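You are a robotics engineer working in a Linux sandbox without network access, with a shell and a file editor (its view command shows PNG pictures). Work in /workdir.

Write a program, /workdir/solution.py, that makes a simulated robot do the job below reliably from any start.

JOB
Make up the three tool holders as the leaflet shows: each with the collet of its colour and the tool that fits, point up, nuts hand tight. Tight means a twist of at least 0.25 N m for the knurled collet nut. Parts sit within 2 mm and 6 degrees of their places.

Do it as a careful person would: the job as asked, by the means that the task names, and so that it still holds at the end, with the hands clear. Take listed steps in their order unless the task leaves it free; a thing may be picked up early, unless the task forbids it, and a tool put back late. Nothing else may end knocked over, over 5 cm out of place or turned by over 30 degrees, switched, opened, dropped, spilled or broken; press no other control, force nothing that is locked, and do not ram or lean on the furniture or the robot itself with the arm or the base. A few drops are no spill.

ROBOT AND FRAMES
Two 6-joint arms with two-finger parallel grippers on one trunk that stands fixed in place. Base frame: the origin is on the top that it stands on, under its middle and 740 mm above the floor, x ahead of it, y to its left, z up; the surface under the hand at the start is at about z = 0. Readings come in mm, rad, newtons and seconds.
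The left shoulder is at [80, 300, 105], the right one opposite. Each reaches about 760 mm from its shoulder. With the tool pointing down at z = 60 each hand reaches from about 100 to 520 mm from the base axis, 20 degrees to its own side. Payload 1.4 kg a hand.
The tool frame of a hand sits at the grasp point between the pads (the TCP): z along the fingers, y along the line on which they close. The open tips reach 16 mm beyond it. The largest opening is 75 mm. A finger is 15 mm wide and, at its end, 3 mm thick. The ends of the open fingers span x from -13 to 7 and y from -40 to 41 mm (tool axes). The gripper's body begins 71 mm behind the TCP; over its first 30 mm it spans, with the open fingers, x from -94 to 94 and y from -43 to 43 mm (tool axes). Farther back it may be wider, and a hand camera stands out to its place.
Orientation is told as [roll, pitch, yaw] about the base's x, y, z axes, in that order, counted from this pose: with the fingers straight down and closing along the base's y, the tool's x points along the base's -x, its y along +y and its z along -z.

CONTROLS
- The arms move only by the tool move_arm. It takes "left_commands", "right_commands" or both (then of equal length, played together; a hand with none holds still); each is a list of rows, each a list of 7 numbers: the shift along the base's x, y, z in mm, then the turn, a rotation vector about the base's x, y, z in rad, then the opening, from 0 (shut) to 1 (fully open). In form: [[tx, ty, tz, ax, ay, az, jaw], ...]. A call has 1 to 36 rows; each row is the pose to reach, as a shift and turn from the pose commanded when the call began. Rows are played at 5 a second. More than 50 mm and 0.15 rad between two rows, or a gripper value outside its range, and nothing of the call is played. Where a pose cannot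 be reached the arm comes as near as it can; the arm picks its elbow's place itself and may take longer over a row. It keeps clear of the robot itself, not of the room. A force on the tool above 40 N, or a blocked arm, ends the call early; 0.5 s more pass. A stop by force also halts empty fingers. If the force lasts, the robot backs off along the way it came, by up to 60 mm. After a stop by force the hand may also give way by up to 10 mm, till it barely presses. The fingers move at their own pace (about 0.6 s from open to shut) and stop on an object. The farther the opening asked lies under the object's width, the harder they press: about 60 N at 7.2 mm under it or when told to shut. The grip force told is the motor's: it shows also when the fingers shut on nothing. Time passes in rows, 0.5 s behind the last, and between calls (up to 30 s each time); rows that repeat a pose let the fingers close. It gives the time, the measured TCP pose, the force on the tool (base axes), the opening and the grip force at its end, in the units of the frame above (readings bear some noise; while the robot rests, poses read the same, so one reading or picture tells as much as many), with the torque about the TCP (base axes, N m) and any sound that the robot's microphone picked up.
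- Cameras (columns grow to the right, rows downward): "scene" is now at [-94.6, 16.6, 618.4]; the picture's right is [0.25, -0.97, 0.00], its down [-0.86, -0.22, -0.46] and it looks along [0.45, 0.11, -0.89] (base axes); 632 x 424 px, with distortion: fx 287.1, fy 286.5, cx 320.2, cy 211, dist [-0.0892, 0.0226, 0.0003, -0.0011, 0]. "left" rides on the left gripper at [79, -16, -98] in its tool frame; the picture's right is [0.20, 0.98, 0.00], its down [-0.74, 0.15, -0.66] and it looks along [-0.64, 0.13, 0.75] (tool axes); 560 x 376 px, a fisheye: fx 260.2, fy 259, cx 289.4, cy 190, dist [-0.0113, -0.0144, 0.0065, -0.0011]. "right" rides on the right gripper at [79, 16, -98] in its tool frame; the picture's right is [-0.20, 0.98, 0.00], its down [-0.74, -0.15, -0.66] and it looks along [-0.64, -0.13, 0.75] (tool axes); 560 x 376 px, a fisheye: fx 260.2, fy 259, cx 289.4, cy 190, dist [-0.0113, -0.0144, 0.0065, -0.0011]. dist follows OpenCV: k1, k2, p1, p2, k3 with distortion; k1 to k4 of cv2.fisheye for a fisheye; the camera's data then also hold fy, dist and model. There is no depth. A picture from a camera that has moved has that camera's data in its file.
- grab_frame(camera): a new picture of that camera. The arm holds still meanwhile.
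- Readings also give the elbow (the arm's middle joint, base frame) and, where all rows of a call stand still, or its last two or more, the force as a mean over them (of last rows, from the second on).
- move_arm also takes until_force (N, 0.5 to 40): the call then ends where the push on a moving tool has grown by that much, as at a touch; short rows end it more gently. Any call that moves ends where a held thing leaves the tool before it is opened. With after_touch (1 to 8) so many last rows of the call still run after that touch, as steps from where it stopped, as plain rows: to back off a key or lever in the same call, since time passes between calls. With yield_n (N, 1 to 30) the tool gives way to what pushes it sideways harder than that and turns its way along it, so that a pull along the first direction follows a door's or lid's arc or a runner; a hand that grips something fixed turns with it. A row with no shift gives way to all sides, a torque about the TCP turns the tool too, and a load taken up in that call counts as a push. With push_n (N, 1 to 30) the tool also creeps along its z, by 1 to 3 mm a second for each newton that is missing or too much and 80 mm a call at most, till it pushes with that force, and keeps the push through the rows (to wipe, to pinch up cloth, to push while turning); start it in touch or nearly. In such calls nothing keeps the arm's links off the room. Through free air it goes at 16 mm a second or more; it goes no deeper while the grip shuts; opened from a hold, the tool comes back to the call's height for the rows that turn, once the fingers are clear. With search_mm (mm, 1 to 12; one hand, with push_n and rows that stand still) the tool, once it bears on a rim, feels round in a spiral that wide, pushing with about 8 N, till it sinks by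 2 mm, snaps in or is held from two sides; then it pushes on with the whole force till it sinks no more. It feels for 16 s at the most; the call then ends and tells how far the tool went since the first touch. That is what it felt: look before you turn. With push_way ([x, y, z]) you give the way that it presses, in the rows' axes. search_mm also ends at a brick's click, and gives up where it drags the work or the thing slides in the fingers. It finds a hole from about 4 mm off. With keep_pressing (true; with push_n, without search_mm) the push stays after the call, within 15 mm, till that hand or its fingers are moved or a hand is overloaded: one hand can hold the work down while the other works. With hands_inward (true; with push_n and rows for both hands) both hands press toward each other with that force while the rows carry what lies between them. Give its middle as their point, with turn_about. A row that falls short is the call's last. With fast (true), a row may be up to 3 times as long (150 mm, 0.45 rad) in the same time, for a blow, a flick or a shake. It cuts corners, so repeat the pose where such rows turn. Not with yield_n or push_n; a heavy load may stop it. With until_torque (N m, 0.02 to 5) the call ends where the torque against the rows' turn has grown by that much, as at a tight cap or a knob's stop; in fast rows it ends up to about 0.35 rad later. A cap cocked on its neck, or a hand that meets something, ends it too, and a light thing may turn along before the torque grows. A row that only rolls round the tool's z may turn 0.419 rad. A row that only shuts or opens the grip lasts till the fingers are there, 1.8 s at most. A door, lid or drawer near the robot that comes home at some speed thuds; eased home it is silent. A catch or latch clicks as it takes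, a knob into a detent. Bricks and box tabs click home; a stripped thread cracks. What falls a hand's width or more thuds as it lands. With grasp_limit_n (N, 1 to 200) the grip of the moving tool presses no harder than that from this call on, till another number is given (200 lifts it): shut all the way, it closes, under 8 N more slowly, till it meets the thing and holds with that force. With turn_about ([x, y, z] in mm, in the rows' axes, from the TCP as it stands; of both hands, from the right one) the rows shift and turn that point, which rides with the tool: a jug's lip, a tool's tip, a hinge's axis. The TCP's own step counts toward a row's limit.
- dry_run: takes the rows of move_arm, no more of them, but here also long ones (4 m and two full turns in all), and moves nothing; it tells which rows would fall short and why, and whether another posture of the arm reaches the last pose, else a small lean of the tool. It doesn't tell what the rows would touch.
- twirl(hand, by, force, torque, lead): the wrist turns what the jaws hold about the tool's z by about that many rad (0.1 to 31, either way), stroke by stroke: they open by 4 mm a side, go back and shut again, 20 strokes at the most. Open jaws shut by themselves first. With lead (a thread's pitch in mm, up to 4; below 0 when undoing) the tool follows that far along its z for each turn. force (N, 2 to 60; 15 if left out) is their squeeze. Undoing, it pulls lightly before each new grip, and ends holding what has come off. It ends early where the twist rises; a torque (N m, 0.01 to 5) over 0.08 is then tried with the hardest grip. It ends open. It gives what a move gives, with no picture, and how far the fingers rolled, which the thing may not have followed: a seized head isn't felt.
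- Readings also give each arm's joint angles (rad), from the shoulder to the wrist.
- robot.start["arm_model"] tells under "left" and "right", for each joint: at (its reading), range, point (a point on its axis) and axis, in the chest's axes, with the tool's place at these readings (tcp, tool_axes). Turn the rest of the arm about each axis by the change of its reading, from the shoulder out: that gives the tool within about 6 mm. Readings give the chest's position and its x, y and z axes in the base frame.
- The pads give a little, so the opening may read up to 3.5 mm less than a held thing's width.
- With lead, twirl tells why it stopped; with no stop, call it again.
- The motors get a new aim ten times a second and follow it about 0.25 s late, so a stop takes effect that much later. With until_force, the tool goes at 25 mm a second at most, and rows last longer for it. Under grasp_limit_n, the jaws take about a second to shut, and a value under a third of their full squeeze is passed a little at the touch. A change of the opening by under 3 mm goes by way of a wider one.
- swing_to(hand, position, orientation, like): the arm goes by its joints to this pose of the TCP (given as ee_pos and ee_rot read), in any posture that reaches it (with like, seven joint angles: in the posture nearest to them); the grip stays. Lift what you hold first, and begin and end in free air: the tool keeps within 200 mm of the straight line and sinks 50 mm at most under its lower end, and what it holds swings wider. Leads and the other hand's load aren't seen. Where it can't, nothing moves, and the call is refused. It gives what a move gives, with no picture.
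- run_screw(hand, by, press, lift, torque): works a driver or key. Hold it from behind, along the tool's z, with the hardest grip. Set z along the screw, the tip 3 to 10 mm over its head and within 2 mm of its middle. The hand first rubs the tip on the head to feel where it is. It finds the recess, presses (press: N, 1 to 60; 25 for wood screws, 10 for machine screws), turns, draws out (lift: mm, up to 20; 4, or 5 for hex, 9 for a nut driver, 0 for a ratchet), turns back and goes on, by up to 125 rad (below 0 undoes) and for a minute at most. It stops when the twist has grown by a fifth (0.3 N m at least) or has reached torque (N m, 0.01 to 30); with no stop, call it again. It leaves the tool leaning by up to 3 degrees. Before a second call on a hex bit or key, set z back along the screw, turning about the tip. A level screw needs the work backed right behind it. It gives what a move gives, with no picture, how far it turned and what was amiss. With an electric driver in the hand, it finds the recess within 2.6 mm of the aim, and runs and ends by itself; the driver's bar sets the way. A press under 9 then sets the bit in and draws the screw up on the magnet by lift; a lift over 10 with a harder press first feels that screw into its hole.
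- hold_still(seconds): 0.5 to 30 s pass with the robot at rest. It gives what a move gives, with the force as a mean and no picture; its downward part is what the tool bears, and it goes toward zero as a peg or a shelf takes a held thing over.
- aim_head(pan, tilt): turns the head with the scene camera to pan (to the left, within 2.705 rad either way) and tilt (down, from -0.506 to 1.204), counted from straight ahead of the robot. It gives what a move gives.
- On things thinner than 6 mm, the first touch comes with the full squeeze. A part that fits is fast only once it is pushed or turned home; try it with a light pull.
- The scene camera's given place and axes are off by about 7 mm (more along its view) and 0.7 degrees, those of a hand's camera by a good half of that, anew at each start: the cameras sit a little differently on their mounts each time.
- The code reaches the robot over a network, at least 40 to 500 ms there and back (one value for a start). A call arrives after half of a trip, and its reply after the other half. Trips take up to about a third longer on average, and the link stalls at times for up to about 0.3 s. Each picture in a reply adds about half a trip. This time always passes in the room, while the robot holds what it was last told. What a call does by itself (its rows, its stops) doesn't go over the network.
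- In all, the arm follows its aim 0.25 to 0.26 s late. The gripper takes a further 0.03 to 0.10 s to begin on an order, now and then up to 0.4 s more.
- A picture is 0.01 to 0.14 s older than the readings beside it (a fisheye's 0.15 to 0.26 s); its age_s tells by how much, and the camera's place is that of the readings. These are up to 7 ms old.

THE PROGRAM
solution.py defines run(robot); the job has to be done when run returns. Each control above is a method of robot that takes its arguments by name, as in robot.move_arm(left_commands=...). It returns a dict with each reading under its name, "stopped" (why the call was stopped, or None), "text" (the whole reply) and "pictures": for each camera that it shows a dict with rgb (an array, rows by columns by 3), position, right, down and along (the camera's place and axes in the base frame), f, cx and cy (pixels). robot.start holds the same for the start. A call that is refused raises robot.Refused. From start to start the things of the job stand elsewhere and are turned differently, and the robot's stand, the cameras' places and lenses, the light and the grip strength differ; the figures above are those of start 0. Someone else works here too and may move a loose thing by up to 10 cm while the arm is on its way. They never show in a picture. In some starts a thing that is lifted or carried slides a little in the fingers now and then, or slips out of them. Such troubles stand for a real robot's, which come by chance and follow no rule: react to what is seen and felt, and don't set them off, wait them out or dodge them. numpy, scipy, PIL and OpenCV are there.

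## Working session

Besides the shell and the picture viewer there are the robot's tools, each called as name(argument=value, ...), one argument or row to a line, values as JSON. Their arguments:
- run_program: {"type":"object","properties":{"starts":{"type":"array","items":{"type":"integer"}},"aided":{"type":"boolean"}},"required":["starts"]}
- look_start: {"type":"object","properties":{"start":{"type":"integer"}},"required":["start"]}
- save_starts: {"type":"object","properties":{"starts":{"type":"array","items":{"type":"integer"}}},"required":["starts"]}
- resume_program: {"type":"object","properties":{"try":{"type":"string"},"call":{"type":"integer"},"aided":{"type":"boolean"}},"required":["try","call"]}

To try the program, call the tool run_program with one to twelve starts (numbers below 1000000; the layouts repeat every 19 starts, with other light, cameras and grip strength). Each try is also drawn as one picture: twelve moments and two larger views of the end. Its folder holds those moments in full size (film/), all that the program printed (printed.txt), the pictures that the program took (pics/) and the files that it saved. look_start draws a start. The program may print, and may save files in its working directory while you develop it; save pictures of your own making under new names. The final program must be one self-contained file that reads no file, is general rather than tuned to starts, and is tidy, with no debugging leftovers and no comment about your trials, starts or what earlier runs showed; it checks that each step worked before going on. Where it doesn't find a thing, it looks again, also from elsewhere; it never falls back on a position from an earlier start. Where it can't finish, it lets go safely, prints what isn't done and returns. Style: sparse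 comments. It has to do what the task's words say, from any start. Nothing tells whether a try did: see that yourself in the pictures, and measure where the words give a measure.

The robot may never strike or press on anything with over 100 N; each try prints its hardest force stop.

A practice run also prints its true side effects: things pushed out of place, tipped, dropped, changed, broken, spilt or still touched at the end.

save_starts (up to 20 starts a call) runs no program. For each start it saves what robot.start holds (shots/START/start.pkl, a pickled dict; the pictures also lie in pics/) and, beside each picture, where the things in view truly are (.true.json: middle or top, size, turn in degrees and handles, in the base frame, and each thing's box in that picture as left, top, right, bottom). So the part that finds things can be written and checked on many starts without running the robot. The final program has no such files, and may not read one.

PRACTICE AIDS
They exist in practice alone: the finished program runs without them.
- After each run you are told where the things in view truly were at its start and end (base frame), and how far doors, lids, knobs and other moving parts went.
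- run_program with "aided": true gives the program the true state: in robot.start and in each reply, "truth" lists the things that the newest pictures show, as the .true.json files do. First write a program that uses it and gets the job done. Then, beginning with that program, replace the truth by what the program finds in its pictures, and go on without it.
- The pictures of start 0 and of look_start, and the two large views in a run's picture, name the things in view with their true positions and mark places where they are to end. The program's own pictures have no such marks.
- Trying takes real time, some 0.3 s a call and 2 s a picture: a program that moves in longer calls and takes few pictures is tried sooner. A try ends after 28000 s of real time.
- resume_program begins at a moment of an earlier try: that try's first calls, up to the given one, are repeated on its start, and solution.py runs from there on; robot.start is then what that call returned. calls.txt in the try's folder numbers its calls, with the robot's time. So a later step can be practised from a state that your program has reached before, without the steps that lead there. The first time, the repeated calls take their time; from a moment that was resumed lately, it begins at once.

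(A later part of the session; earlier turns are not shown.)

View /workdir/runs/030_start312/film.png

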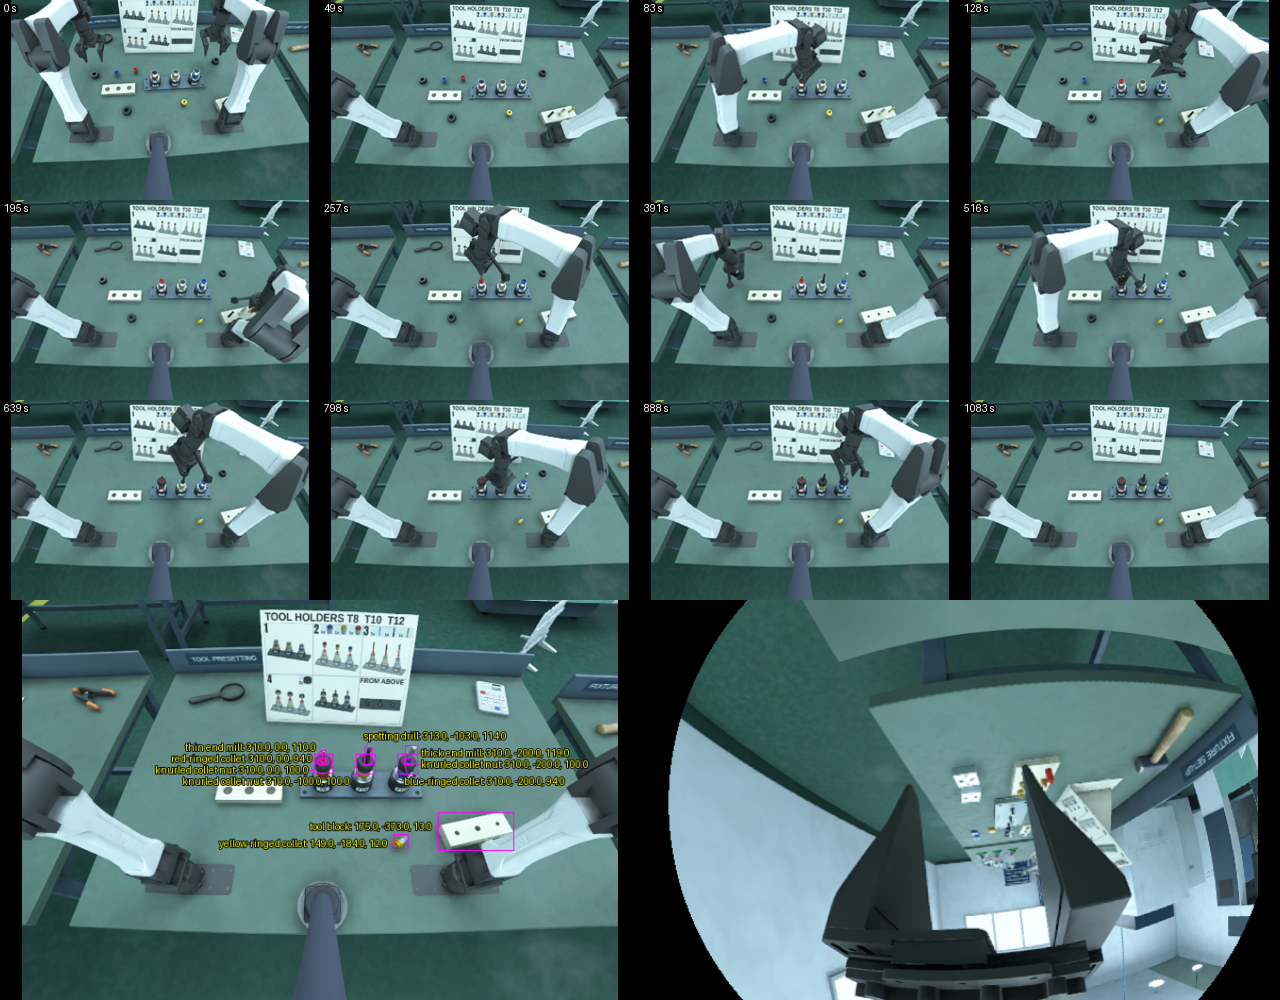

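```bash
cd /workdir; cp solution.py /tmp/solution_030.py; ls runs/030_start312; ls runs/030_start312/pics | head -150 | tr '\n' ' '; sed -n 1,140p runs/030_start312/calls.txt | cut -c1-160; cat dev/logger.py; cat dev/common.py
```

```text
calls.txt
film
film.png
pics
printed.txt
solution.py
000_left.json 000_left.png 000_right.json 000_right.png 000_scene.json 000_scene.png 004_left.json 004_left.png 006_left.json 006_left.png 009_left.json 009_left.png 012_left.json 012_left.png 016_right.json 016_right.png 019_right.json 019_right.png 021_right.json 021_right.png 024_right.json 024_right.png 027_scene.json 027_scene.png 028_scene.json 028_scene.png 031_left.json 031_left.png 034_left.json 034_left.png 038_left.json 038_left.png 040_left.json 040_left.png 043_left.json 043_left.png 047_left.json 047_left.png 058_left.json 058_left.png 059_scene.json 059_scene.png 064_right.json 064_right.png 067_right.json 067_right.png 074_right.json 074_right.png 077_right.json 077_right.png 082_right.json 082_right.png 084_right.json 084_right.png 087_right.json 087_right.png 088_scene.json 088_scene.png 092_left.json 092_left.png 100_left.json 100_left.png 106_left.json 106_left.png 108_left.json 108_left.png 111_left.json 111_left.png 116_left.json 116_left.png 126_left.json 126_left.png 127_scene.json 127_scene.png 131_right.json 131_right.png 136_right.json 136_right.png 146_right.json 146_right.png 149_right.json 149_right.png 151_right.json 151_right.png 164_right.json 164_right.png 174_right.json 174_right.png 179_right.json 179_right.png 193_right.json 193_right.png 202_right.json 202_right.png 203_scene.json 203_scene.png 208_left.json 208_left.png 214_left.json 214_left.png 224_left.json 224_left.png 226_left.json 226_left.png 228_left.json 228_left.png 234_left.json 234_left.png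 247_left.json 247_left.png 248_scene.json 248_scene.png 251_right.json 251_right.png 257_right.json 257_right.png 261_right.json 261_right.png 263_right.json 263_right.png 265_right.json 265_right.png 277_right.json 277_right.png 289_right.json 289_right.png 290_scene.json 290_scene.png 293_left.json 293_left.png 296_left.json 296_left.png 300_left.json 300_left.png 303_left.json 303_left.png 305_left.json 305_left.png 314_left.json 314_left.png 321_left.json 321_left.png 323_left.json 323_left.png 404_left.json 404_left.png 405_scene.json 405_scene.png 408_right.json 408_right.png 1 3.5 s aim_head
2 6.8 s move_arm
3 7.0 s grab_frame
4 11.7 s move_arm
5 11.9 s grab_frame
6 16.2 s move_arm
7 16.4 s grab_frame
8 20.5 s move_arm
9 20.7 s grab_frame
10 28.1 s move_arm
11 30.6 s move_arm
12 30.8 s grab_frame
13 35.0 s move_arm
14 35.2 s grab_frame
15 39.5 s move_arm
16 39.7 s grab_frame
17 42.9 s move_arm
18 43.1 s grab_frame
19 48.7 s move_arm
20 48.9 s grab_frame
21 51.0 s grab_frame
22 58.2 s move_arm
23 58.4 s grab_frame
24 60.0 s move_arm
25 61.5 s move_arm
26 61.7 s grab_frame
27 62.8 s move_arm
28 64.2 s move_arm
29 64.3 s grab_frame
30 67.1 s move_arm
31 67.3 s grab_frame
32 70.2 s move_arm
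33 70.4 s grab_frame
34 71.7 s move_arm
35 72.8 s move_arm
36 73.7 s move_arm
37 73.9 s grab_frame
38 75.2 s move_arm
39 76.3 s move_arm
40 77.5 s move_arm
41 78.6 s move_arm
42 80.3 s move_arm
43 81.2 s move_arm
44 82.5 s move_arm
45 84.4 s move_arm
46 84.7 s grab_frame
47 85.1 s grab_frame
48 93.1 s move_arm
49 98.5 s move_arm
50 98.7 s grab_frame
51 100.2 s move_arm
52 101.7 s move_arm
53 101.9 s grab_frame
54 103.0 s move_arm
55 104.0 s move_arm
56 104.9 s move_arm
57 105.8 s move_arm
58 107.1 s move_arm
59 107.3 s grab_frame
60 110.0 s move_arm
61 110.3 s grab_frame
62 112.9 s move_arm
63 114.4 s move_arm
64 116.3 s move_arm
65 116.5 s grab_frame
66 119.8 s move_arm
67 120.0 s grab_frame
68 126.9 s move_arm
69 127.2 s grab_frame
70 127.6 s grab_frame
71 134.7 s move_arm
72 139.2 s move_arm
73 139.5 s grab_frame
74 141.8 s move_arm
75 143.3 s move_arm
76 144.2 s move_arm
77 145.1 s move_arm
78 146.0 s move_arm
79 146.9 s move_arm
80 147.2 s grab_frame
81 148.4 s move_arm
82 149.3 s move_arm
83 150.2 s move_arm
84 151.5 s move_arm
85 151.7 s grab_frame
86 154.4 s move_arm
87 154.6 s grab_frame
88 159.4 s move_arm
89 159.6 s grab_frame
90 161.0 s move_arm
91 161.9 s move_arm
92 163.1 s move_arm
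93 164.2 s move_arm
94 164.4 s grab_frame
95 166.0 s move_arm
96 167.1 s move_arm
97 168.5 s move_arm
98 169.4 s move_arm
99 171.1 s move_arm
100 172.1 s move_arm
101 173.5 s move_arm
102 175.4 s move_arm
103 175.6 s grab_frame
104 176.1 s grab_frame
105 185.5 s move_arm
106 188.3 s move_arm
107 188.5 s grab_frame
108 190.6 s move_arm
109 191.5 s move_arm
110 193.1 s move_arm
111 194.0 s move_arm
112 194.2 s grab_frame
113 195.3 s move_arm
114 196.2 s move_arm
115 197.1 s move_arm
116 198.0 s move_arm
117 198.9 s move_arm
118 199.9 s move_arm
119 200.9 s move_arm
120 202.2 s move_arm
121 202.4 s grab_frame
122 205.7 s move_arm
123 205.9 s grab_frame
124 211.2 s move_arm
125 211.4 s grab_frame
126 212.5 s move_arm
127 213.4 s move_arm
128 214.4 s move_arm
129 215.3 s move_arm
130 216.2 s move_arm
131 217.1 s move_arm
132 218.0 s move_arm
133 218.9 s move_arm
134 219.9 s move_arm
135 220.8 s move_arm
136 221.7 s move_arm
137 221.9 s grab_frame
138 223.0 s move_arm
139 223.9 s move_arm
140 224.8 s move_arm
import pickle as _pk, traceback as _tb, time as _tm, builtins as _bi, io as _io, base64 as _b64
_out=[]
def print(*a): _out.append('[%d] '%(len(LOG.log)-1)+' '.join(('%.2f'%v if isinstance(v,(float,np.floating)) else str(v)) for v in a))
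def _named():
    N={k:v for k,v in globals().items() if isinstance(v,(Lathe,Prism)) or (isinstance(v,type) and v.__module__==Pose.__module__)}
    N.update({'C'+k:v for k,v in COLLETS.items()});N.update({'T'+k:v for k,v in TOOLS.items()});N['robot']=globals().get('LOG');return N
def _dumps(o):
    I={id(v):k for k,v in _named().items()};b=_io.BytesIO()
    class P(_pk.Pickler):
        def persistent_id(s,o):return 'EMPTY' if isinstance(o,list) and o and isinstance(o[0],tuple) and isinstance(o[0][0],Picture) else I.get(id(o))
    P(b).dump(o);return b.getvalue()
def _loads(b):
    N=_named()
    class U(_pk.Unpickler):
        def persistent_load(s,k):return [] if k=='EMPTY' else N[k]
    return U(_io.BytesIO(b)).load()
class _Log:
    def __init__(s,r): s._r=r;s.start=r.start;s.Refused=r.Refused;s.log=[('start',None,r.start)];s.truth=r.start.get('truth');s.T={};s.job=None;s.f=open('log.pkl','wb');s.g=open('extra.pkl','wb');_pk.dump(s.log[0],s.f);s.n=0
    def __getattr__(s,n):
        f=getattr(s._r,n)
        def g(**k):
            if s.job is not None:_pk.dump((len(s.log)-1,_dumps(s.job)),s.g);s.g.flush()
            s.flush()
            t=_tm.time()
            try:o=f(**k)
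            except s.Refused as e:
                s.log.append((n,k,{'text':'REFUSED '+str(e)}));_pk.dump(s.log[-1],s.f);print('REFUSED',e);raise
            s.log[-1]=None;s.log.append((n,k,o));_pk.dump(s.log[-1],s.f);s.f.flush();s.T.setdefault(n,[]).append(_tm.time()-t)
            if n=='grab_frame' and o.get('truth'):s.truth=o['truth']
            if n!='grab_frame' and s.note():print('  >',s.note())
            return o
        return g
    def flush(s):
        with open('log.txt','a') as f:f.write(''.join(l+'\n' for l in _out[s.n:]))
        s.n=len(_out)
    def note(s):
        return ' | '.join(l for l in s.log[-1][2]['text'].split('\n') if l.strip() and not l.startswith(('left_','right_','chest','head','t:')) and 'joints allow' not in l)
    def true(s,name,near=None):
        if isinstance(name,Part):
            near=name.place if name.pose is not None else np.zeros(3)
            name='nut' if name.kind=='nut' else name.colour+'-r' if name.kind=='collet' else dict(red='thin',yellow='drill',blue='thick')[name.colour]
        c=[t for t in s.truth or () if name in t['name']]
        if not c:return None
        t=min(c,key=lambda t:norm(np.array(t['centre'])-near));return [int(v) for v in t['centre']],t['tilt'],t['yaw'],t['foot_top_z']
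_run=run
_init=Job.__init__
def _init2(s,r):_init(s,r);LOG.job=s
Job.__init__=_init2
def run(robot):
    global LOG
    LOG=r=_Log(robot);np.set_printoptions(suppress=True,linewidth=170,precision=2);t=_tm.time()
    try:
        if '_STATE' in globals():
            job=_loads(_b64.b64decode(_STATE));r.job=job
            for a in job.arms:a.note(robot.start)
            resumed(job)
        else:_run(r)
    except Exception:print(_tb.format_exc());_bi.print('CRASH')
    finally:
        _bi.print('\n'.join(l for l in _out if any(w in l for w in ('Not done','Stopped early')))[:400])
        print('wall',_tm.time()-t,'rss',__import__('resource').getrusage(0).ru_maxrss//1000,'cpu',_tm.process_time(),{k:(len(v),round(sum(v))) for k,v in r.T.items()})
        r.flush()
def _off(s,part,pose):
    t=s.true(part)
    if t is None or s.job is None:return ''
    if not hasattr(s.job,'F'):
        m=[t for t in s.start.get('truth') or () if 'magn' in t['name']]
        if not m:return ''
        s.job.F=np.array(m[0]['centre'])*(1,1,0)-(360,460,0)
    e=s.job.scene.fixture.local(pose(UP*part.shape.height/2))+s.job.F-t[0]
    return 'err %s true %s tilt %s'%(e.round(1),t[0],t[1])
_Log.off=_off
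def resumed(job):
    job.work()
    for arm in job.arms:job.park(arm)
_reg=Scene.register
def _reg2(s,pic,doubt):
    g=pic.pose;c=_reg(s,pic,doubt);d=g.to(pic.pose);print('look' if pic.fisheye else 'glance',pic.fit.score,int(pic.fit.count),d[0].round(1),np.degrees(d[1]).round(1));return c
Scene.register=_reg2
import glob,pickle,sys,os,json
os.chdir('/workdir');sys.path.insert(0,'dev')
for f in sorted(glob.glob('src/*.py')): exec(compile(open(f).read(),f,'exec'))
from mont import mont,stream
np.set_printoptions(suppress=True,linewidth=170,precision=2)
def shots(run):
    L=pickle.load(open(sorted(glob.glob(f'runs/{run}*'))[0]+'/log.pkl','rb'));last={};out=[]
    for i,(n,k,o) in enumerate(L):
        if 'left_ee_pos' in o: last=o
        if n=='grab_frame': out.append((i,k['camera'],o['pictures'][k['camera']],last,o.get('truth')))
    return L[0][2],out
def draw(pic,uvs,scale=3,box=None,cols=((0,0,255),(0,255,0),(255,0,255),(0,255,255)),flip=True):
    if box is None:
        a=np.vstack(uvs);lo=np.maximum(a.min(0)-10,0).astype(int);hi=(a.max(0)+10).astype(int);box=(*lo,*hi)
    im=pic.rgb[box[1]:box[3],box[0]:box[2],::-1].astype(np.uint8)
    if scale>20: scale=scale/max(im.shape[:2])
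    im=cv2.resize(im,None,fx=scale,fy=scale,interpolation=cv2.INTER_CUBIC)
    for uv,c in zip(uvs,cols*9):
        for p in (uv-box[:2]+.5)*scale-.5: cv2.circle(im,(int(round(p[0])),int(round(p[1]))),1 if scale>2.5 else 0,c,-1)
    return im[::-1,::-1].copy() if flip and pic.fisheye else im
class Run:
    "a logged try, with the program's state before each call"
    def __init__(s,run,extra=None):
        s.dir=sorted(glob.glob(f'runs/{run}*'))[0];s.L=stream(s.dir+'/log.pkl');s.extra,s.states=stream(s.dir+'/extra.pkl')
    def job(s,i): return _loads(s.states[i])
    def pic(s,i):
        "picture of call i, posed with the state after it"
        n,k,o=s.L[i];c=k['camera'];pic=Picture(o['pictures'][c]);J=s.job(i if i in s.states else i-1)
        if c!='scene':
            a=J.arms[HANDS.index(c)];pic.pose=a.tool@a.mount();pic.free[grown(gripper_mask(pic,a.mount(),a.gap),3)]=0
            J.scene.hide_arms(pic,[b for b in J.arms if b is not a]);return pic,J,a
        J.scene.hide_arms(pic,J.arms);return pic,J,None
    def truth(s,i,name,near=0):
        c=[t for t in s.L[i][2].get('truth',()) if name in t['name']]
        return min(c,key=lambda t:norm(np.array(t['centre'])-near)) if c else None
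import io as _io,pickle as _pk
_s=open('dev/logger.py').read();exec(_s[_s.index('def _named'):_s.index('class _Log')])
LOG=None
if 0:
    class Job:pass
def drop_pics(d):
    for i,c,data,state in d['P']:
        pic=Picture(data);J=_loads(state)
        if c!='scene':
            a=J.arms[HANDS.index(c)];a.track(pic.given@a.given_mount.inv());pic.pose=a.tool@a.mount();pic.free[grown(gripper_mask(pic,a.mount(),a.gap),3)]=0
            J.scene.hide_arms(pic,[b for b in J.arms if b is not a])
        else:J.scene.hide_arms(pic,J.arms);J.scene.register(pic,J.HEAD_DOUBT)
        yield i,pic,J,J.scene.fixture(np.array(d['T']['centre'])-d['F'])
TRIED=[]
def upgrade(J):
    for p in J.scene.parts:
        n=Part(p.kind,p.colour)
        for k in ('tint','waist','tilts','eyes','traces','sure'):setattr(p,k,getattr(n,k))
    return J
def why(room,q):
    X,r=room.arm.body(q,room.gap);r0=r;r=r+np.clip(.7*(r-6),0,np.where(r<20,9,5))
    o=[(room.arm.leeway(q,room.gap),'leeway',0),((norm(X[:,None]-room.other[0])-r[:,None]-room.other[1]).min()-20,'other',0),((X[:,2]-r).min()*4,'floor',0)]
    for t in room.things:
        d=t.shape.distance(t.pose,X)-r;o.append((d.min(),t.name,r0[d.argmin()]))
    return ' '.join('%s(%d):%.0f'%(n,k,d) for d,n,k in sorted(o)[:3])+' slack %.2f'%room.arm.slack(q)
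def wrap(a):
    return (a + np.pi) % (2 * np.pi) - np.pi


def axis_pose(p, axis):
    axis = unit(axis)
    side = unit(np.cross(axis, (1, 0, 0) if abs(axis[0]) < .8 else (0, 1, 0)))
    return Pose(p, np.array([np.cross(side, axis), side, axis]).T)
```

```bash
cd /workdir; python3 - <<'E'
import cv2,numpy as np
d='runs/030_start312/pics/'
ims=[cv2.imread(d+f'{n:03d}_right.png')[::-1,::-1] for n in (67,74,77,82,84,87)]
cv2.imwrite('v/m.png',np.vstack([np.hstack(ims[:3]),np.hstack(ims[3:])]))
E
cat runs/030_start312/pics/087_right.json; cat src/e_arm.py
```

```text
{"position": [329.9, -82.1, 309.5], "right": [0.9896, -0.0942, -0.108], "down": [-0.043, -0.9141, 0.4033], "along": [-0.1368, -0.3945, -0.9087], "f": 260.2, "cx": 289.4, "cy": 190.0, "fy": 259.0, "dist": [-0.0113, -0.0144, 0.0065, -0.0011], "model": "fisheye", "age_s": 0.222}class Trouble(Exception):
    """A step did not work out and has to be tried again."""


class DeadEnd(Trouble):
    """Trying the step again right now would not help."""


class Arm(Chain):
    """Moves one hand. `aim` is the pose last commanded, in the terms of the readings."""

    OPENING = 75.
    FRICTION = np.array([(-5, -9, -16, -7, -4, -4), (5, 9, 6, 7, 4, 4)]) / 1000
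    BACKLASH = np.array([1.5, 0, 0, 0, .5, .7]) / 1000

    def __init__(self, robot, name):
        start = robot.start
        super().__init__(start['arm_model'][name], np.array(start['chest position']))
        self.robot, self.name, self.q = robot, name, np.zeros(6)
        self.note(start)
        self.aim, self.jaw = self.reading, 1.
        self.held, self.hold, self.views, self.shunned = None, None, 0, []
        self.lead, self.rest = self.FRICTION.copy(), self.q

    def note(self, reply):
        self.reply = reply
        get = lambda key: np.array(reply[f'{self.name}_{key}'], float)
        self.reading = Pose(get('ee_pos'), Rotation.from_euler('xyz', get('ee_rot')).as_matrix() @ DOWN)
        self.track(self.reading)
        self.gap, self.force, self.torque = float(get('finger_gap')), get('wrist_force'), get('ft_torque')

    def track(self, reading):
        motors = self.joints(reading)
        self.q = np.clip(self.q, motors - self.BACKLASH, motors + self.BACKLASH)

    @property
    def tool(self):
        return self.real(self.q)

    @property
    def load(self):
        return self.tool @ self.hold

    def play(self, path, gap=None, **options):
        """Runs through motor angles, one set a row; tells whether the torque asked for ended it."""
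        if gap is not None:
            self.jaw = float(np.clip(gap / self.OPENING, 0, 1))
        path = self.paced(path[:1], 40) + path[1:]
        for i in range(0, len(path), 36):
            poses = [self.pose(q) for q in path[i:i + 36]]
            rows = [np.r_[(*self.aim.to(p), self.jaw)].tolist() for p in poses]
            try:
                self.note(self.robot.move_arm(**{self.name + '_commands': rows}, **options))
            except self.robot.Refused as refusal:
                raise Trouble(f'a move was refused: {refusal}')
            stopped = self.reply['stopped'] or ('out of reach' if 'out of reach' in self.reply['text'] else None)
            self.aim = self.reading if stopped else poses[-1]
            if self.held:
                self.held.pose = self.load
                if self.gap < self.held.shape.radius:
                    self.held.lose()
                    self.held = None
                    raise Trouble('it slipped out of the fingers')
            if stopped and 'torque' in stopped and 'until_torque' in options:
                return True
            if stopped:
                raise Trouble(stopped)
        return False

    def paced(self, path, step):
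        """Rows through the given motor angles, each of which moves the hand by about `step` mm at most."""
        path = np.array([self.joints(self.aim), *path])
        poses = [self.pose(q) for q in path]
        moves = [a.to(b) for a, b in zip(poses, poses[1:])]
        time = np.cumsum([0] + [max(norm(shift) / step, norm(turn) / .12, 1e-6) for shift, turn in moves])
        rows = np.linspace(0, time[-1], int(time[-1]) + 2)[1:]
        return list(np.array([np.interp(rows, time, joint) for joint in path.T]).T)

    def straight(self, start, end, step):
        shift, turn = start.to(end)
        count = int(max(norm(shift) / step, norm(turn) / .1)) + 1
        return [self.solve(start.moved(shift * i / count, turn * i / count)) for i in range(1, count + 1)]

    def follow(self, path, gap=None, free=True, **options):
        """Plays a path with each joint led on by as much as friction holds it back."""
        command, at = self.joints(self.aim), self.q
        way, rows = np.full(6, -1), []
        for q in path:
            busy = np.abs(q - at) * self.LEVERS > .2
            way, at = np.where(busy, q > at, way), np.where(busy, q, at)
            command = np.where(busy, q + self.lead[way, range(6)], command)
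            rows.append(command)
        stopped = self.play(rows, gap, **options)
        if free and not stopped:
            moved = np.flatnonzero(way >= 0)
            self.lead[way[moved], moved] = np.clip(command - self.q, -.05, .05)[moved]
        return stopped

    def go(self, pose, step=12, **options):
        return self.follow(self.straight(self.tool, pose, step), **options)

    def settle(self, pose, within=.4, step=12):
        """Moves until the lower end of what is held, or else the grasp point, is where it should be."""
        point = self.hold.p if self.held else np.zeros(3)
        for attempt in range(9):
            self.go(pose, step)
            if norm((self.tool(point) - pose(point)) * (1, 1, .4)) < within * (1 + attempt / 8):
                break

    def lower(self, aim, start, floor, step, push=15):
        """Lowers what is held through the poses `aim(height)`; tells whether it got there without being held up."""
        stalls = 0
        for height in np.linspace(start, floor, max(round((start - floor) / step), 1) + 1)[1:]:
            before = self.load.p[2]
            self.go(aim(height), 2.7, free=False)
            LOG and print('  sank', self.load.p - (aim(0) @ self.hold).p, self.force)  #D
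            stalls = stalls + 1 if self.load.p[2] > max(height + 5.5, before - .45 * step) else 0
            if stalls > 1 or self.force[2] > (min(push, 4.5) if stalls else push):
                return False
        return True

    def grip(self, gap, **options):
        self.play([self.joints(self.aim)] * 2, gap, **options)

    def spans(self, part, hold):
        return abs(self.gap + 1.25 - part.span(hold)) < (1 if part.kind == 'tool' else 2.8)

    def picture(self):
        pic = Picture(self.robot.grab_frame(camera=self.name)['pictures'][self.name])
        if self.given_mount is None:
            self.given_mount = self.reading.inv() @ pic.given
        self.track(pic.given @ self.given_mount.inv())
        if self.held is None:
            self.find_mount(pic)
        pic.free[grown(gripper_mask(pic, self.mount(), self.gap), 3)] = 0
        pic.pose = self.tool @ self.mount()
        return pic

    def find_mount(self, pic):
        """Reads the camera's place on the hand from where the fingers show."""
        known = np.linalg.inv(self.info)[16, 16] < .5 ** 2
        start, scale = self.error[15:], self.SPREAD[15:]
        mount = lambda x: self.given_mount.moved(*(start + x * scale).reshape(2, 3))
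        edges = finger_edges(pic, self.mount(), self.gap)
        view, outline = lambda x: mount(x).inv(), lambda x: edges
        fit = (Fit(pic, view, outline, np.zeros(6), (3, 2, 1.5)) if known else
               best_fit(pic, view, outline, 6, 5, (6, 5, 4, 3, 2, 1.5)))
        if fit.score > .6:
            covariance = np.linalg.inv(fit.info / 2 + .01 * np.eye(6)) + .1 ** 2 * np.eye(6)
            self.learn(lambda error: (error[15:] - start) / scale - fit.x, covariance)
```

View /workdir/v/m.png

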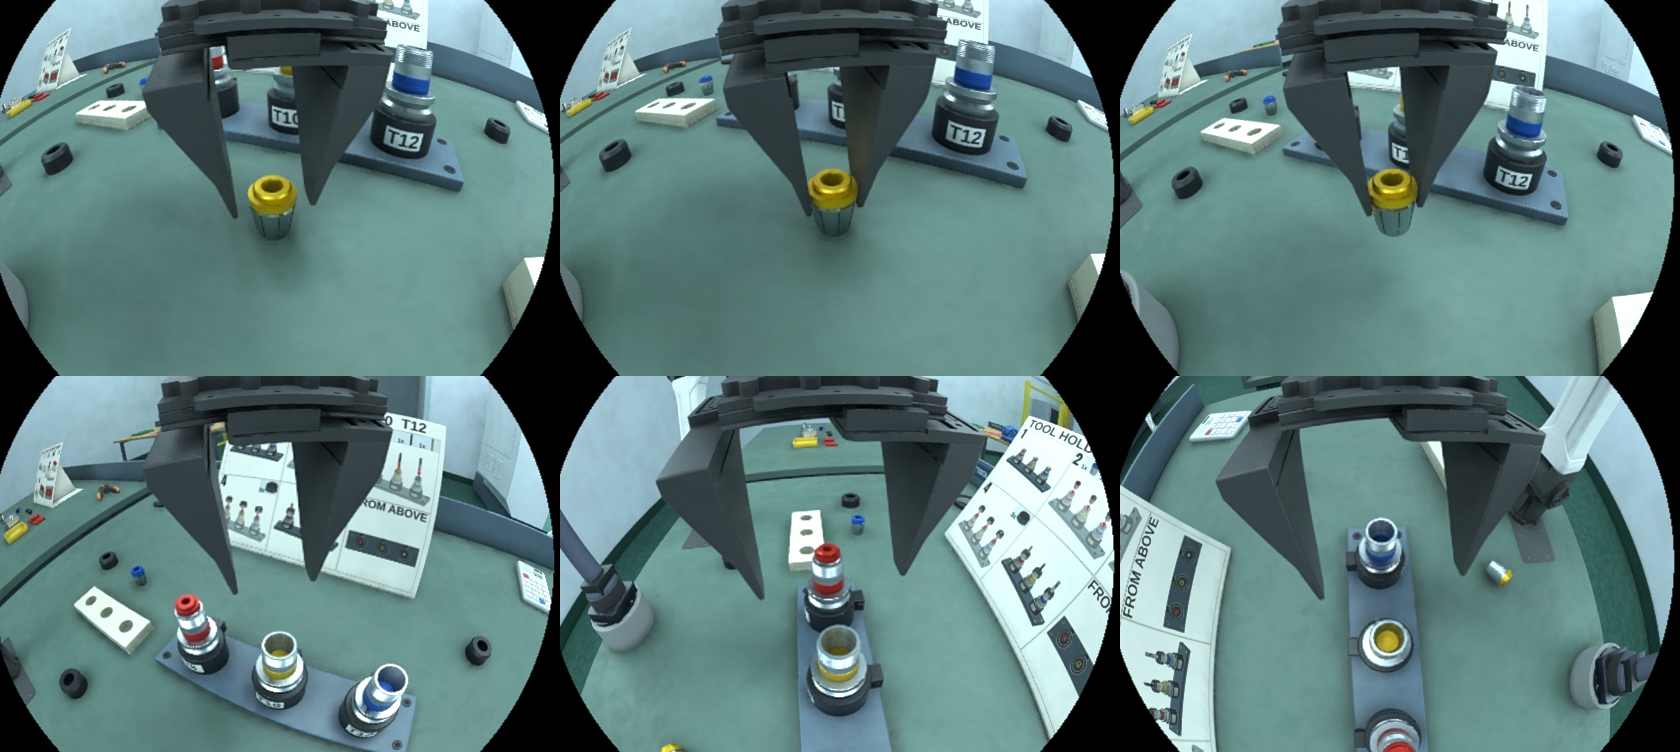

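```bash
cd /workdir; cat src/c_models.py | head -70; nproc; cat dev/mont.py; cat dev/s; cat dev/sub.py
```

```text
HOLDER = Lathe([(28.7, 12), (28.7, 43), (23, 45), (23, 49.5), (19, 53), (19, 55), (23, 58.7), (23, 63.7),
                (15.8, 63.7), (15.8, 99), (15, 100.1)],
               [(15, 100.1), (12.4, 100.1), (15.8, 86.8), (15.8, 76.9), (15.8, 63.7), (23, 63.7), (23, 58.7),
                (23, 49.5), (28.7, 43), (28.7, 12)],
               [(15.8, 64, 15.8, 99), (28.7, 13, 28.7, 42)])
NUT = Lathe([(20.8, 0), (20.8, 17.7), (18.6, 22)], [(20.8, 1.2), (21, 17.7), (18.6, 22), (10.1, 22), (16.3, 0)],
            [(20.7, 1, 20.7, 17)])
SHANKS = dict(red=(4., 66.), yellow=(5., 74.), blue=(6., 83.))
COLLETS = {c: Lathe([(9.3, 0), (12.1, 23), (12.8, 24.5), (12.8, 25.5), (12.8, 30), (10.4, 30), (10.4, 34)],
                    [(9.2, .8), (12.6, 25.8), (12.8, 30), (10.3, 33.8), (r + .4, 34)],
                    [(12.7, 25, 12.7, 30), (9.6, 1, 12, 23)])
           for c, (r, _) in SHANKS.items()}


def tool_shape(r, h, pointed):
    tip = (.3, h) if pointed else (r, h)
    neck = h - 4.3 if pointed else h - .3
    return Lathe([(r - .9, 0), (r, 1.3), (r, 46), (r, neck), tip], [(r - .9, 0), tip][:2 - pointed],
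                 [(r, neck, *tip)] * pointed + [(r, 1.3, r, 12), (r, 12, r, 46), (r - .2, 46, r - .2, neck)])


TOOLS = {c: tool_shape(r - .45, h, c == 'yellow') for c, (r, h) in SHANKS.items()}
# Heights of a part's lower end: where it meets the opening that takes it, and where it comes to rest.
MOUTHS = dict(collet=100., tool=111., nut=100.)
SEATS = dict(collet=77., tool=77., nut=95.)
NUT_HOME, THREAD_LEAD = 89., 1.5 / (2 * np.pi)
SLIDE = 25  # how far a tool may slide in the fingers before it drops
PLATE = box(80, 320, 12)
LUG = box(16, 18, 42)
COLLET_BLOCK = box(55.5, 169.5, 18, [(y, 12) for y in (-56, 0, 56)])
TOOL_BLOCK = box(55.5, 169.5, 26)
TOOL_SLOTS = [np.array([0., y, 4.]) for y in (-56, 0, 56)]
LEVELS = (0, PLATE.height, COLLET_BLOCK.height, TOOL_BLOCK.height)
LEAFLET = Prism([(0, 0), (193, 0), (141, 265)], 210)
POST_FOOT = Lathe([(58, 0), (58, 15), (44, 15), (44, 50)], [], [])
POST = Lathe([(44, 0), (44, 330)], [], [])
MAST = Lathe([(60, 0), (60, 370)], [], [])
ARM_FOOT = Lathe([(42, 0), (42, 150)], [], [])
ARM_PLATE = box(84, 204, 3)
# Sections of a finger in the tool frame: z, near x, far x, inner y, outer y.
FINGER = np.array([(16, 7.2, -4.7, 0, 2.8), (-9.7, 7.1, -26.1, .7, 7.4), (-20, 7.4, -36.1, 1.6, 11.2),
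                   (-35, 7.4, -48.3, 2.2, 17.5), (-48, 6.8, -62, 3, 23.4), (-55, 6.8, -75, 3, 24),
                   (-68, 6.8, -75, 3, 24)])


def finger_corners(gap):
    z, near, far, inner, outer = FINGER.T
    return np.array([np.stack([np.c_[x, side * (y + gap / 2), z] for x, y in
                               ((near, inner), (near, outer), (far, outer), (far, inner))], 1) for side in (-1, 1)])


def gripper_mask(pic, mount, gap):
    mask = np.zeros_like(pic.free)
    for uv in pic.lens(mount.local(finger_corners(gap))):
        for i in range(len(uv) - 1):
            fill(mask, uv[i:i + 2])
    for y in np.linspace(-1, .75, 8) * (gap / 2 + 26):
        body = [(x, y + dy, z) for x in (8, -95) for dy in (0, gap / 8 + 7) for z in (-59, -130)]
        fill(mask, pic.lens(mount.local(body)))
    return mask


def finger_edges(pic, mount, gap):
    parts = []
    for c in finger_corners(gap):
        parts += [Edges.line(c[i, j], c[i + 1, j], 1.5) for j, n in ((0, 1), (1, 4), (3, 2)) for i in range(n)]
        parts += [Edges.line(c[0, 0], c[0, 3], 1), Edges.line(c[0, 0], c[0, 1], .4)[2:-2]]
    edges = Edges.join(parts)
    uv, normal = screen(pic, edges.placed(mount.inv()))
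    mask = gripper_mask(pic, mount, gap)
2
import sys,cv2,numpy as np,glob,os
def mont(ims,out,cols=2,labels=None):
    h=max(i.shape[0] for i in ims);w=max(i.shape[1] for i in ims)
    rows=(len(ims)+cols-1)//cols
    o=np.zeros((h*rows,w*cols,3),np.uint8)
    for k,i in enumerate(ims):
        y,x=k//cols*h,k%cols*w
        o[y:y+i.shape[0],x:x+i.shape[1]]=i
        if labels: cv2.putText(o,str(labels[k]),(x+3,y+14),0,.5,(0,255,255),1)
    cv2.imwrite(out,o)
if __name__=='__main__':
    # mont.py run out cols scale crop ids...
    run,out,cols,sc,crop=sys.argv[1:6]
    d=glob.glob(f'runs/{run}*')[0]
    fs=[f for i in sys.argv[6:] for f in sorted(glob.glob(f'{d}/pics/{int(i):03d}_*.png'))]
    ims=[]
    for f in fs:
        im=cv2.imread(f)
        if crop!='-':
            a=[int(v) for v in crop.split(',')];im=im[a[1]:a[3],a[0]:a[2]]
        if 'scene' not in f: im=im[::-1,::-1]
        ims.append(cv2.resize(im,None,fx=float(sc),fy=float(sc),interpolation=cv2.INTER_CUBIC))
    mont(ims,'v/'+out+'.png',int(cols),[os.path.basename(f)[:-4] for f in fs])

def stream(path):
    import pickle
    o=[]
    with open(path,'rb') as f:
        try:
            while 1:o.append(pickle.load(f))
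        except (EOFError,pickle.UnpicklingError):pass
    if 'extra' in path:return o[0] if len(o)==1 else ([],dict(o))
    return o[0] if len(o)==1 else o
#!/bin/bash
for d in /workdir/runs/$1_*; do echo "== $(basename $d) $(cat $d/printed.txt | head -2) hovers $(grep -c hover $d/log.txt) touches $(grep -c touch $d/log.txt) $(grep TIGHT $d/log.txt | cut -d' ' -f3- | tr '\n' ';')"; grep -E "TROUBLE|SLID|  >|REFUSED|Error" $d/log.txt | grep -v 'torque grew' | cut -c1-130; done; date
import sys
def sub(f,a,b):
    f='/workdir/src/'+f if '/' not in f else f
    s=open(f).read()
    assert s.count(a)==1,(f,s.count(a),a[:70])
    open(f,'w').write(s.replace(a,b))
def cut(f,a,z,b):
    "replace from the start of a up to (not including) z; z=None: to the end"
    f='/workdir/src/'+f if '/' not in f else f
    s=open(f).read()
    assert s.count(a)==1,(f,s.count(a),a[:70])
    i=s.index(a);j=len(s) if z is None else s.index(z,i+1)
    open(f,'w').write(s[:i]+b+s[j:])
```

```bash
cd /workdir; cat src/b_vision.py
```

```text
class Picture:
    """A camera frame with its lens; `given` is the camera pose that came with it."""

    def __init__(self, data):
        self.rgb = np.asarray(data['rgb'], np.float32)
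        u, _, vt = np.linalg.svd(np.array([data['right'], data['down'], data['along']], float).T)
        self.given = self.pose = Pose(data['position'], u @ vt)
        self.f = np.array([data['f'], data.get('fy', data['f'])])
        self.c = np.array([data['cx'], data['cy']])
        self.k = np.r_[data.get('dist', ()), np.zeros(5)]
        self.fisheye = data.get('model') == 'fisheye'
        h, w = self.rgb.shape[:2]
        self.free = np.zeros((h, w), np.uint8)
        self.free[2:-2, 2:-2] = 1
        if self.fisheye:
            v, u = np.mgrid[:h, :w]
            self.free[np.hypot(u - self.c[0], v - self.c[1]) > 1.05 * self.f[0]] = 0
        self.tone = np.sqrt(self.rgb + 6)

    def lens(self, X):
        k = self.k
        if self.fisheye:
            r = np.hypot(X[..., 0], X[..., 1]) + 1e-9
            t = np.arctan2(r, X[..., 2])
            s = np.minimum(t, 1.5) ** 2
            d = t * (1 + s * (k[0] + s * (k[1] + s * (k[2] + s * k[3]))))
            return X[..., :2] * (d / r)[..., None] * self.f + self.c
        z = np.maximum(X[..., 2], 1.)
        x, y = X[..., 0] / z, X[..., 1] / z
        s = np.minimum(x * x + y * y, 4.)
        g = 1 + s * (k[0] + s * (k[1] + s * k[4]))
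        return np.stack([x * g + 2 * k[2] * x * y + k[3] * (s + 2 * x * x),
                         y * g + 2 * k[3] * x * y + k[2] * (s + 2 * y * y)], -1) * self.f + self.c

    def project(self, X):
        return self.lens(self.pose.local(X))

    def rays(self, uv):
        """Directions in the camera's own axes."""
        uv = np.asarray(uv, float)
        m = (uv - self.c) / self.f
        for _ in range(8):
            if self.fisheye:
                t = norm(m)[..., None]
                X = np.concatenate([unit(m) * np.sin(t), np.cos(t)], -1)
            else:
                X = np.concatenate([m, np.ones_like(m[..., :1])], -1)
            m = m + (uv - self.lens(100 * X)) / self.f
        return unit(X)

    def on_plane(self, uv, z):
        d = self.rays(uv) @ self.pose.R.T
        return self.pose.p + d * ((z - self.pose.p[2]) / np.minimum(d[..., 2:], -1e-3))

    def apart(self, a, b):
        """Distance between two points across the line of sight."""
        return angle(a - self.pose.p, b - self.pose.p) * norm(a - self.pose.p)

    def shows(self, uv):
        return sample(self.free, uv, cv2.INTER_NEAREST) > 0

    @cached_property
    def slopes(self):
        tone = cv2.GaussianBlur(self.tone, (0, 0), 1.1)
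        return [cv2.Sobel(tone, cv2.CV_32F, *d) / 4 * self.free[..., None] for d in ((1, 0), (0, 1))]

    @cached_property
    def tints(self):
        """Maps from 0 to 1 of the colours that matter, all measured against the bench top."""
        uv = self.project(grid(self.pose.p + (350 * np.eye(3)[0] if not self.fisheye else 0), 300, 12))
        log = np.log(self.rgb + 8)
        bench = sample(log, uv)[self.shows(uv)]
        log = log - np.median(bench if len(bench) > 50 else log[self.free > 0], 0)
        light, warm, cool = log.mean(2), log[..., 0] - log[..., 1], log[..., 2] - log[..., 1]
        dull = ramp(warm, .55, .42) * ramp(np.abs(cool), .3, .2)
        return dict(red=ramp(warm, .45, .7) * ramp(cool, -.35, -.2),
                    yellow=ramp(cool, -.22, -.42) * ramp(warm, .1, .2) * ramp(warm, .9, .7),
                    blue=ramp(cool, .26, .38) * ramp(warm, .12, 0),
                    pale=ramp(light + 2 * warm, .35, .65) * ramp(light, -.1, .1) * dull,
                    steel=ramp(warm + cool + .15 * light, .05, .13) * dull,
                    dark=ramp(3 * (warm + cool) - .8 * light, .42, .68) * ramp(light, .3, .15) * dull,
                    bench=ramp(np.abs(warm) + np.abs(cool), .16, .08) * ramp(np.abs(light + .15), .75, .55))


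def ramp(x, zero, one):
    return np.clip((x - zero) / (one - zero), 0, 1)


def grid(centre, half, step):
    x, y = (np.arange(-h, h + 1e-6, step) for h in np.broadcast_to(half, 2))
    return np.stack(np.meshgrid(x + centre[0], y + centre[1], [0.]), -1)[:, :, 0]


def fill(mask, uv, value=1):
    hull = cv2.convexHull(np.round(8 * np.clip(uv.reshape(-1, 2), -3000, 3000)).astype(np.int32))
    return cv2.fillConvexPoly(mask, hull, value, shift=3)


def grown(mask, by):
    return cv2.dilate(mask.astype(np.uint8), cv2.getStructuringElement(cv2.MORPH_ELLIPSE, (2 * by + 1,) * 2)) > 0


def sample(image, uv, how=cv2.INTER_LINEAR):
    uv = np.asarray(uv)
    flat = np.clip(uv.reshape(-1, 2), -9, 9000).astype(np.float32)
    n = len(flat)
    grid = np.zeros((n // 512 + 1, 512, 2), np.float32)
    grid.reshape(-1, 2)[:n] = flat
    out = cv2.remap(image, grid, None, how, borderMode=cv2.BORDER_REPLICATE)
    return out.reshape(-1, *image.shape[2:])[:n].reshape(uv.shape[:-1] + image.shape[2:])


class Edges:
    """Points on a model's edges, with their tangents and the number of the edge."""

    def __init__(self, X, T, tag=0):
        self.X = np.asarray(X, float).reshape(-1, 3)
        self.T = np.broadcast_to(T, self.X.shape)
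        self.tag = np.broadcast_to(tag, len(self.X))

    def __len__(self):
        return len(self.X)

    def __getitem__(self, keep):
        return Edges(self.X[keep], self.T[keep], self.tag[keep])

    def placed(self, pose):
        return Edges(pose(self.X), self.T @ pose.R.T, self.tag)

    @staticmethod
    def join(parts):
        parts = [Edges([], UP), *parts]
        return Edges(*(np.concatenate([getattr(e, a) for e in parts]) for a in ('X', 'T', 'tag')))

    @staticmethod
    def line(a, b, step, tag=0):
        a, b = np.array(a, float), np.array(b, float)
        n = max(1, int(norm(b - a) / step))
        return Edges(a + (b - a) * (np.arange(n)[:, None] + .5) / n, unit(b - a), tag)

    @staticmethod
    def circle(centre, r, step, tag=0):
        t = np.linspace(0, 2 * np.pi, max(8, int(2 * np.pi * r / step)), endpoint=False)
        c, s = np.cos(t), np.sin(t)
        return Edges(np.c_[r * c, r * s, 0 * t] + centre, np.c_[-s, c, 0 * t], tag)


class Lathe:
    """A turned part: its (radius, height) profile, and the circles and flanks that show as edges."""

    def __init__(self, profile, circles, flanks):
        self.profile, self.circles, self.flanks = np.array(profile, float), circles, flanks
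        self.radius, self.height = self.profile.max(0)
        pairs = np.c_[self.profile[:-1], self.profile[1:]]
        self.cones = pairs[pairs[:, 3] > pairs[:, 1]]

    def edges(self, pose, eye, pixels=2.5):
        e = pose.local(eye)
        step = pixels * norm(e - UP * self.height / 2) / 260
        parts = [Edges.circle(UP * z, r, step, i) for i, (r, z) in enumerate(self.circles)]
        for i, (r0, z0, r1, z1) in enumerate(self.flanks, len(parts)):
            c = (r0 - (r1 - r0) / (z1 - z0) * (z0 - e[2])) / (norm(e[:2]) + 1e-6)
            for side in (-1, 1) if abs(c) < 1 else ():
                out = heading(np.arctan2(e[1], e[0]) + side * np.arccos(c))
                parts.append(Edges.line(*[r0 * out + z0 * UP, r1 * out + z1 * UP][::side], step, i))
        edges = Edges.join(parts).placed(pose)
        return edges[~self.hides(pose, eye, edges.X)]

    def hides(self, pose, eye, X, grow=-.35):
        X = pose.local(X)
        D = pose.local(eye) - X
        r0, z0, r1, z1 = self.cones.T[:, :, None]
        slope = (r1 - r0) / (z1 - z0)
        dz = np.where(np.abs(D[:, 2]) < 1e-6, 1e-6, D[:, 2])
        ta, tb = (z0 - grow - X[:, 2]) / dz, (z1 + grow - X[:, 2]) / dz
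        lo, hi = np.maximum(np.minimum(ta, tb), 0), np.minimum(np.maximum(ta, tb), 1)
        r, dr = r0 + slope * (X[:, 2] - z0) + grow, slope * dz
        a = (D[:, :2] ** 2).sum(1) - dr ** 2
        b = (D[:, :2] * X[:, :2]).sum(1) - r * dr
        c = (X[:, :2] ** 2).sum(1) - r ** 2
        nearest = np.clip(-b / np.maximum(a, 1e-9), lo, hi)
        depth = np.min([(a * t + 2 * b) * t + c for t in (lo, hi, nearest)], 0)
        return ((lo < hi) & (depth < 0)).any(0)

    def distance(self, pose, X):
        X = pose.local(X)
        r0, z0, r1, z1 = self.cones.T[:, :, None]
        out, over = norm(X[:, :2]) - np.maximum(r0, r1), np.maximum(z0 - X[:, 2], X[:, 2] - z1)
        return (np.hypot(np.maximum(out, 0), np.maximum(over, 0)) + np.minimum(np.maximum(out, over), 0)).min(0)

    def pieces(self):
        """Convex pieces, each as a cloud of points."""
        ring = Edges.circle(0 * UP, 1, .35).X
        return [np.r_[ring * r0 + UP * z0, ring * r1 + UP * z1] for r0, z0, r1, z1 in self.cones]


class Prism:
    """A convex (x, z) section, counter-clockwise, drawn out to both sides along y."""

    def __init__(self, section, half, holes=()):
        self.section, self.half, self.holes = np.array(section, float), half, holes
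        run = unit(np.roll(self.section, -1, 0) - self.section)
        self.normals = np.r_[np.c_[run[:, 1], 0 * run[:, 0], -run[:, 0]], [(0, 1, 0), (0, -1, 0)]]
        self.offsets = np.r_[(self.normals[:-2, ::2] * self.section).sum(1), half, half]
        self.radius, self.height = np.hypot(half, np.abs(self.section[:, 0]).max()), self.section[:, 1].max()

    def edges(self, pose, eye):
        step = norm(eye - pose.p) / 90
        ends = [[(x, y, z) for x, z in self.section] for y in (-self.half, self.half)]
        parts = [Edges.line(a, b, step, 0) for a, b in zip(*ends)]
        parts += [Edges.line(end[i], end[i - 1], step, 1) for end in ends for i in range(len(end))]
        parts += [Edges.circle((0, y, self.height), r, .7 * step, 2) for y, r in self.holes]
        edges = Edges.join(parts).placed(pose)
        return edges[~self.hides(pose, eye, edges.X)]

    def hides(self, pose, eye, X, grow=-.35):
        start = pose.local(X) @ self.normals.T - self.offsets - grow
        rate = pose.local(eye) @ self.normals.T - self.offsets - grow - start
        t = -start / np.where(np.abs(rate) < 1e-9, 1e-9, rate)
        return np.where(rate < 0, t, 0).max(1).clip(0) < np.where(rate >= 0, t, 1).min(1).clip(None, 1)

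    def distance(self, pose, X):
        d = pose.local(X) @ self.normals.T - self.offsets
        a, b = d[:, :-2].max(1), d[:, -2:].max(1)
        return np.hypot(np.maximum(a, 0), np.maximum(b, 0)) + np.minimum(np.maximum(a, b), 0)

    def pieces(self):
        cuts = np.linspace(-self.half, self.half, 7)
        return [np.array([(x, y, z) for x, z in self.section for y in pair]) for pair in zip(cuts, cuts[1:])]


def box(width, length, height, holes=()):
    x = width / 2
    return Prism([(-x, 0), (x, 0), (x, height), (-x, height)], length / 2, holes)


def screen(pic, edges):
    """Pixels and normals of edges that are given in the camera's axes."""
    uv = pic.lens(edges.X)
    t = unit(pic.lens(edges.X + .2 * edges.T) - uv)
    return uv, np.c_[t[:, 1], -t[:, 0]]


def contrast(pic, uv, normal, offsets):
    """Change of tone across an edge at each offset along its normal."""
    along = np.c_[-normal[:, 1], normal[:, 0]]
    at = uv[:, None] + normal[:, None] * offsets[None, :, None]
    total = 0
    for side in (-.7, .7):
        base = at + side * along[:, None]
        total = total + sample(pic.tone, base + .6 * normal[:, None]) - sample(pic.tone, base - .6 * normal[:, None])
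    return total / 2


def strength(change):
    grey = change @ np.float32([.3, .55, .15])
    return np.sqrt(grey ** 2 + .7 * ((change - grey[..., None]) ** 2).sum(-1))


def snap(pic, uv, normal, reach):
    """Offset of the likeliest image edge along each normal, and the trust in it."""
    offsets = np.arange(-int(2 * reach) - 1, int(2 * reach) + 2) * .5
    s = strength(contrast(pic, uv, normal, offsets))
    peak = (s[:, 1:-1] >= s[:, :-2]) & (s[:, 1:-1] > s[:, 2:])
    merit = peak * np.minimum(s[:, 1:-1], 1.5 + .2 * s[:, 1:-1]) * np.exp(-(offsets[1:-1] / reach) ** 2)
    i, j = np.arange(len(uv)), merit.argmax(1) + 1
    a, b, c = s[i, j - 1], s[i, j], s[i, j + 1]
    found = offsets[j] + np.clip(.25 * (c - a) / np.maximum(2 * b - a - c, 1e-6), -.25, .25)
    return found, np.clip((b - .15) / .6, 0, 1) * peak.any(1)


class Fit:
    """Slides a model onto a picture's edges.

    `place(x)` gives the model's pose in the camera's axes for parameters x that are scaled to
    a prior of 0 +- 1; `outline(x)` gives its visible edges in the model's own axes.
    """

    def __init__(self, pic, place, outline, x, reaches):
        self.x = x = np.array(x, float)
        self.score, self.count, self.info = 0., 0, np.zeros((len(x), len(x)))
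        self.edges, self.hits = Edges.join([]), np.zeros(0)
        for reach in reaches:
            edges = outline(x)
            uv, normal = screen(pic, edges.placed(place(x)))
            keep = pic.shows(uv)
            if keep.sum() < 12:
                return
            edges, uv, normal = edges[keep], uv[keep], normal[keep]
            miss, trust = snap(pic, uv, normal, reach)
            J = np.array([((pic.lens(place(x + d)(edges.X)) - uv) * normal).sum(1)
                          for d in 1e-3 * np.eye(len(x))]).T / 1e-3
            step = np.zeros(len(x))
            for spread in (reach, reach / 2, reach / 3.5, reach / 3.5):
                w = trust / (1 + ((miss - J @ step) / spread) ** 2) ** 2
                self.info = J.T @ (J * w[:, None])
                step = np.linalg.solve(self.info + np.eye(len(x)), J.T @ (w * miss) - x)
            self.x = x = x + step
        self.edges, self.miss, self.trust = edges, miss - J @ step, trust
        self.hits = trust * np.exp(-(self.miss / .8) ** 2)
        self.score, self.count = self.hits.mean(), self.hits.sum()

    def share(self, *tags):
        """The score of some of the edges alone."""
        chosen = np.isin(self.edges.tag, tags)
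        return self.hits[chosen].sum() / (chosen.sum() + 1)


def seeds(pic, place, edges, n, most):
    """Parameters within the prior that lay the edges well on the picture, by a coarse search."""
    uv, normal = screen(pic, edges.placed(place(np.zeros(n))))
    keep = np.flatnonzero(pic.shows(uv))
    keep = keep[::len(keep) // 200 + 1]
    if len(keep) < 12:
        return [np.zeros(n)]
    X, uv, normal = edges.X[keep], uv[keep], normal[keep].astype(np.float32)
    J = np.array([pic.lens(place(d)(X)) - uv for d in 1e-3 * np.eye(n)]) / 1e-3
    ways, pixels, _ = np.linalg.svd((J * normal).sum(-1) / np.sqrt(len(X)), full_matrices=False)
    counts = np.minimum(2.2 * pixels[:3], (22, 22, 7)).astype(int)
    steps = np.stack(np.meshgrid(*(np.arange(-c, c + 1) * 2.5 / (c + .5) for c in counts)), -1)
    x = steps @ ways[:, :3].T

    def merits(x):
        at = uv + np.tensordot(x, J, 1)
        (sx, sy), nx, ny = (sample(slope, at) for slope in pic.slopes), normal[:, :1], normal[:, 1:]
        return np.clip(strength(sx * nx + sy * ny) - 1.5 * strength(sy * nx - sx * ny), 0, .8).sum(-1)

    merit = np.array([merits(layer) for layer in x]) * (1 - .01 * norm(steps) ** 2)
    top = (merit == maximum_filter(merit, 3)) & (merit >= .75 * merit.max())
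    return list(x[top][np.argsort(-merit[top])[:most]])


def best_fit(pic, place, outline, n, most=3, reaches=(3, 2.5, 2, 1.5, 1.5)):
    starts = seeds(pic, place, outline(np.zeros(n)), n, most)
    return max((Fit(pic, place, outline, x, reaches) for x in starts), key=lambda fit: fit.count - .5 * fit.x @ fit.x)
```

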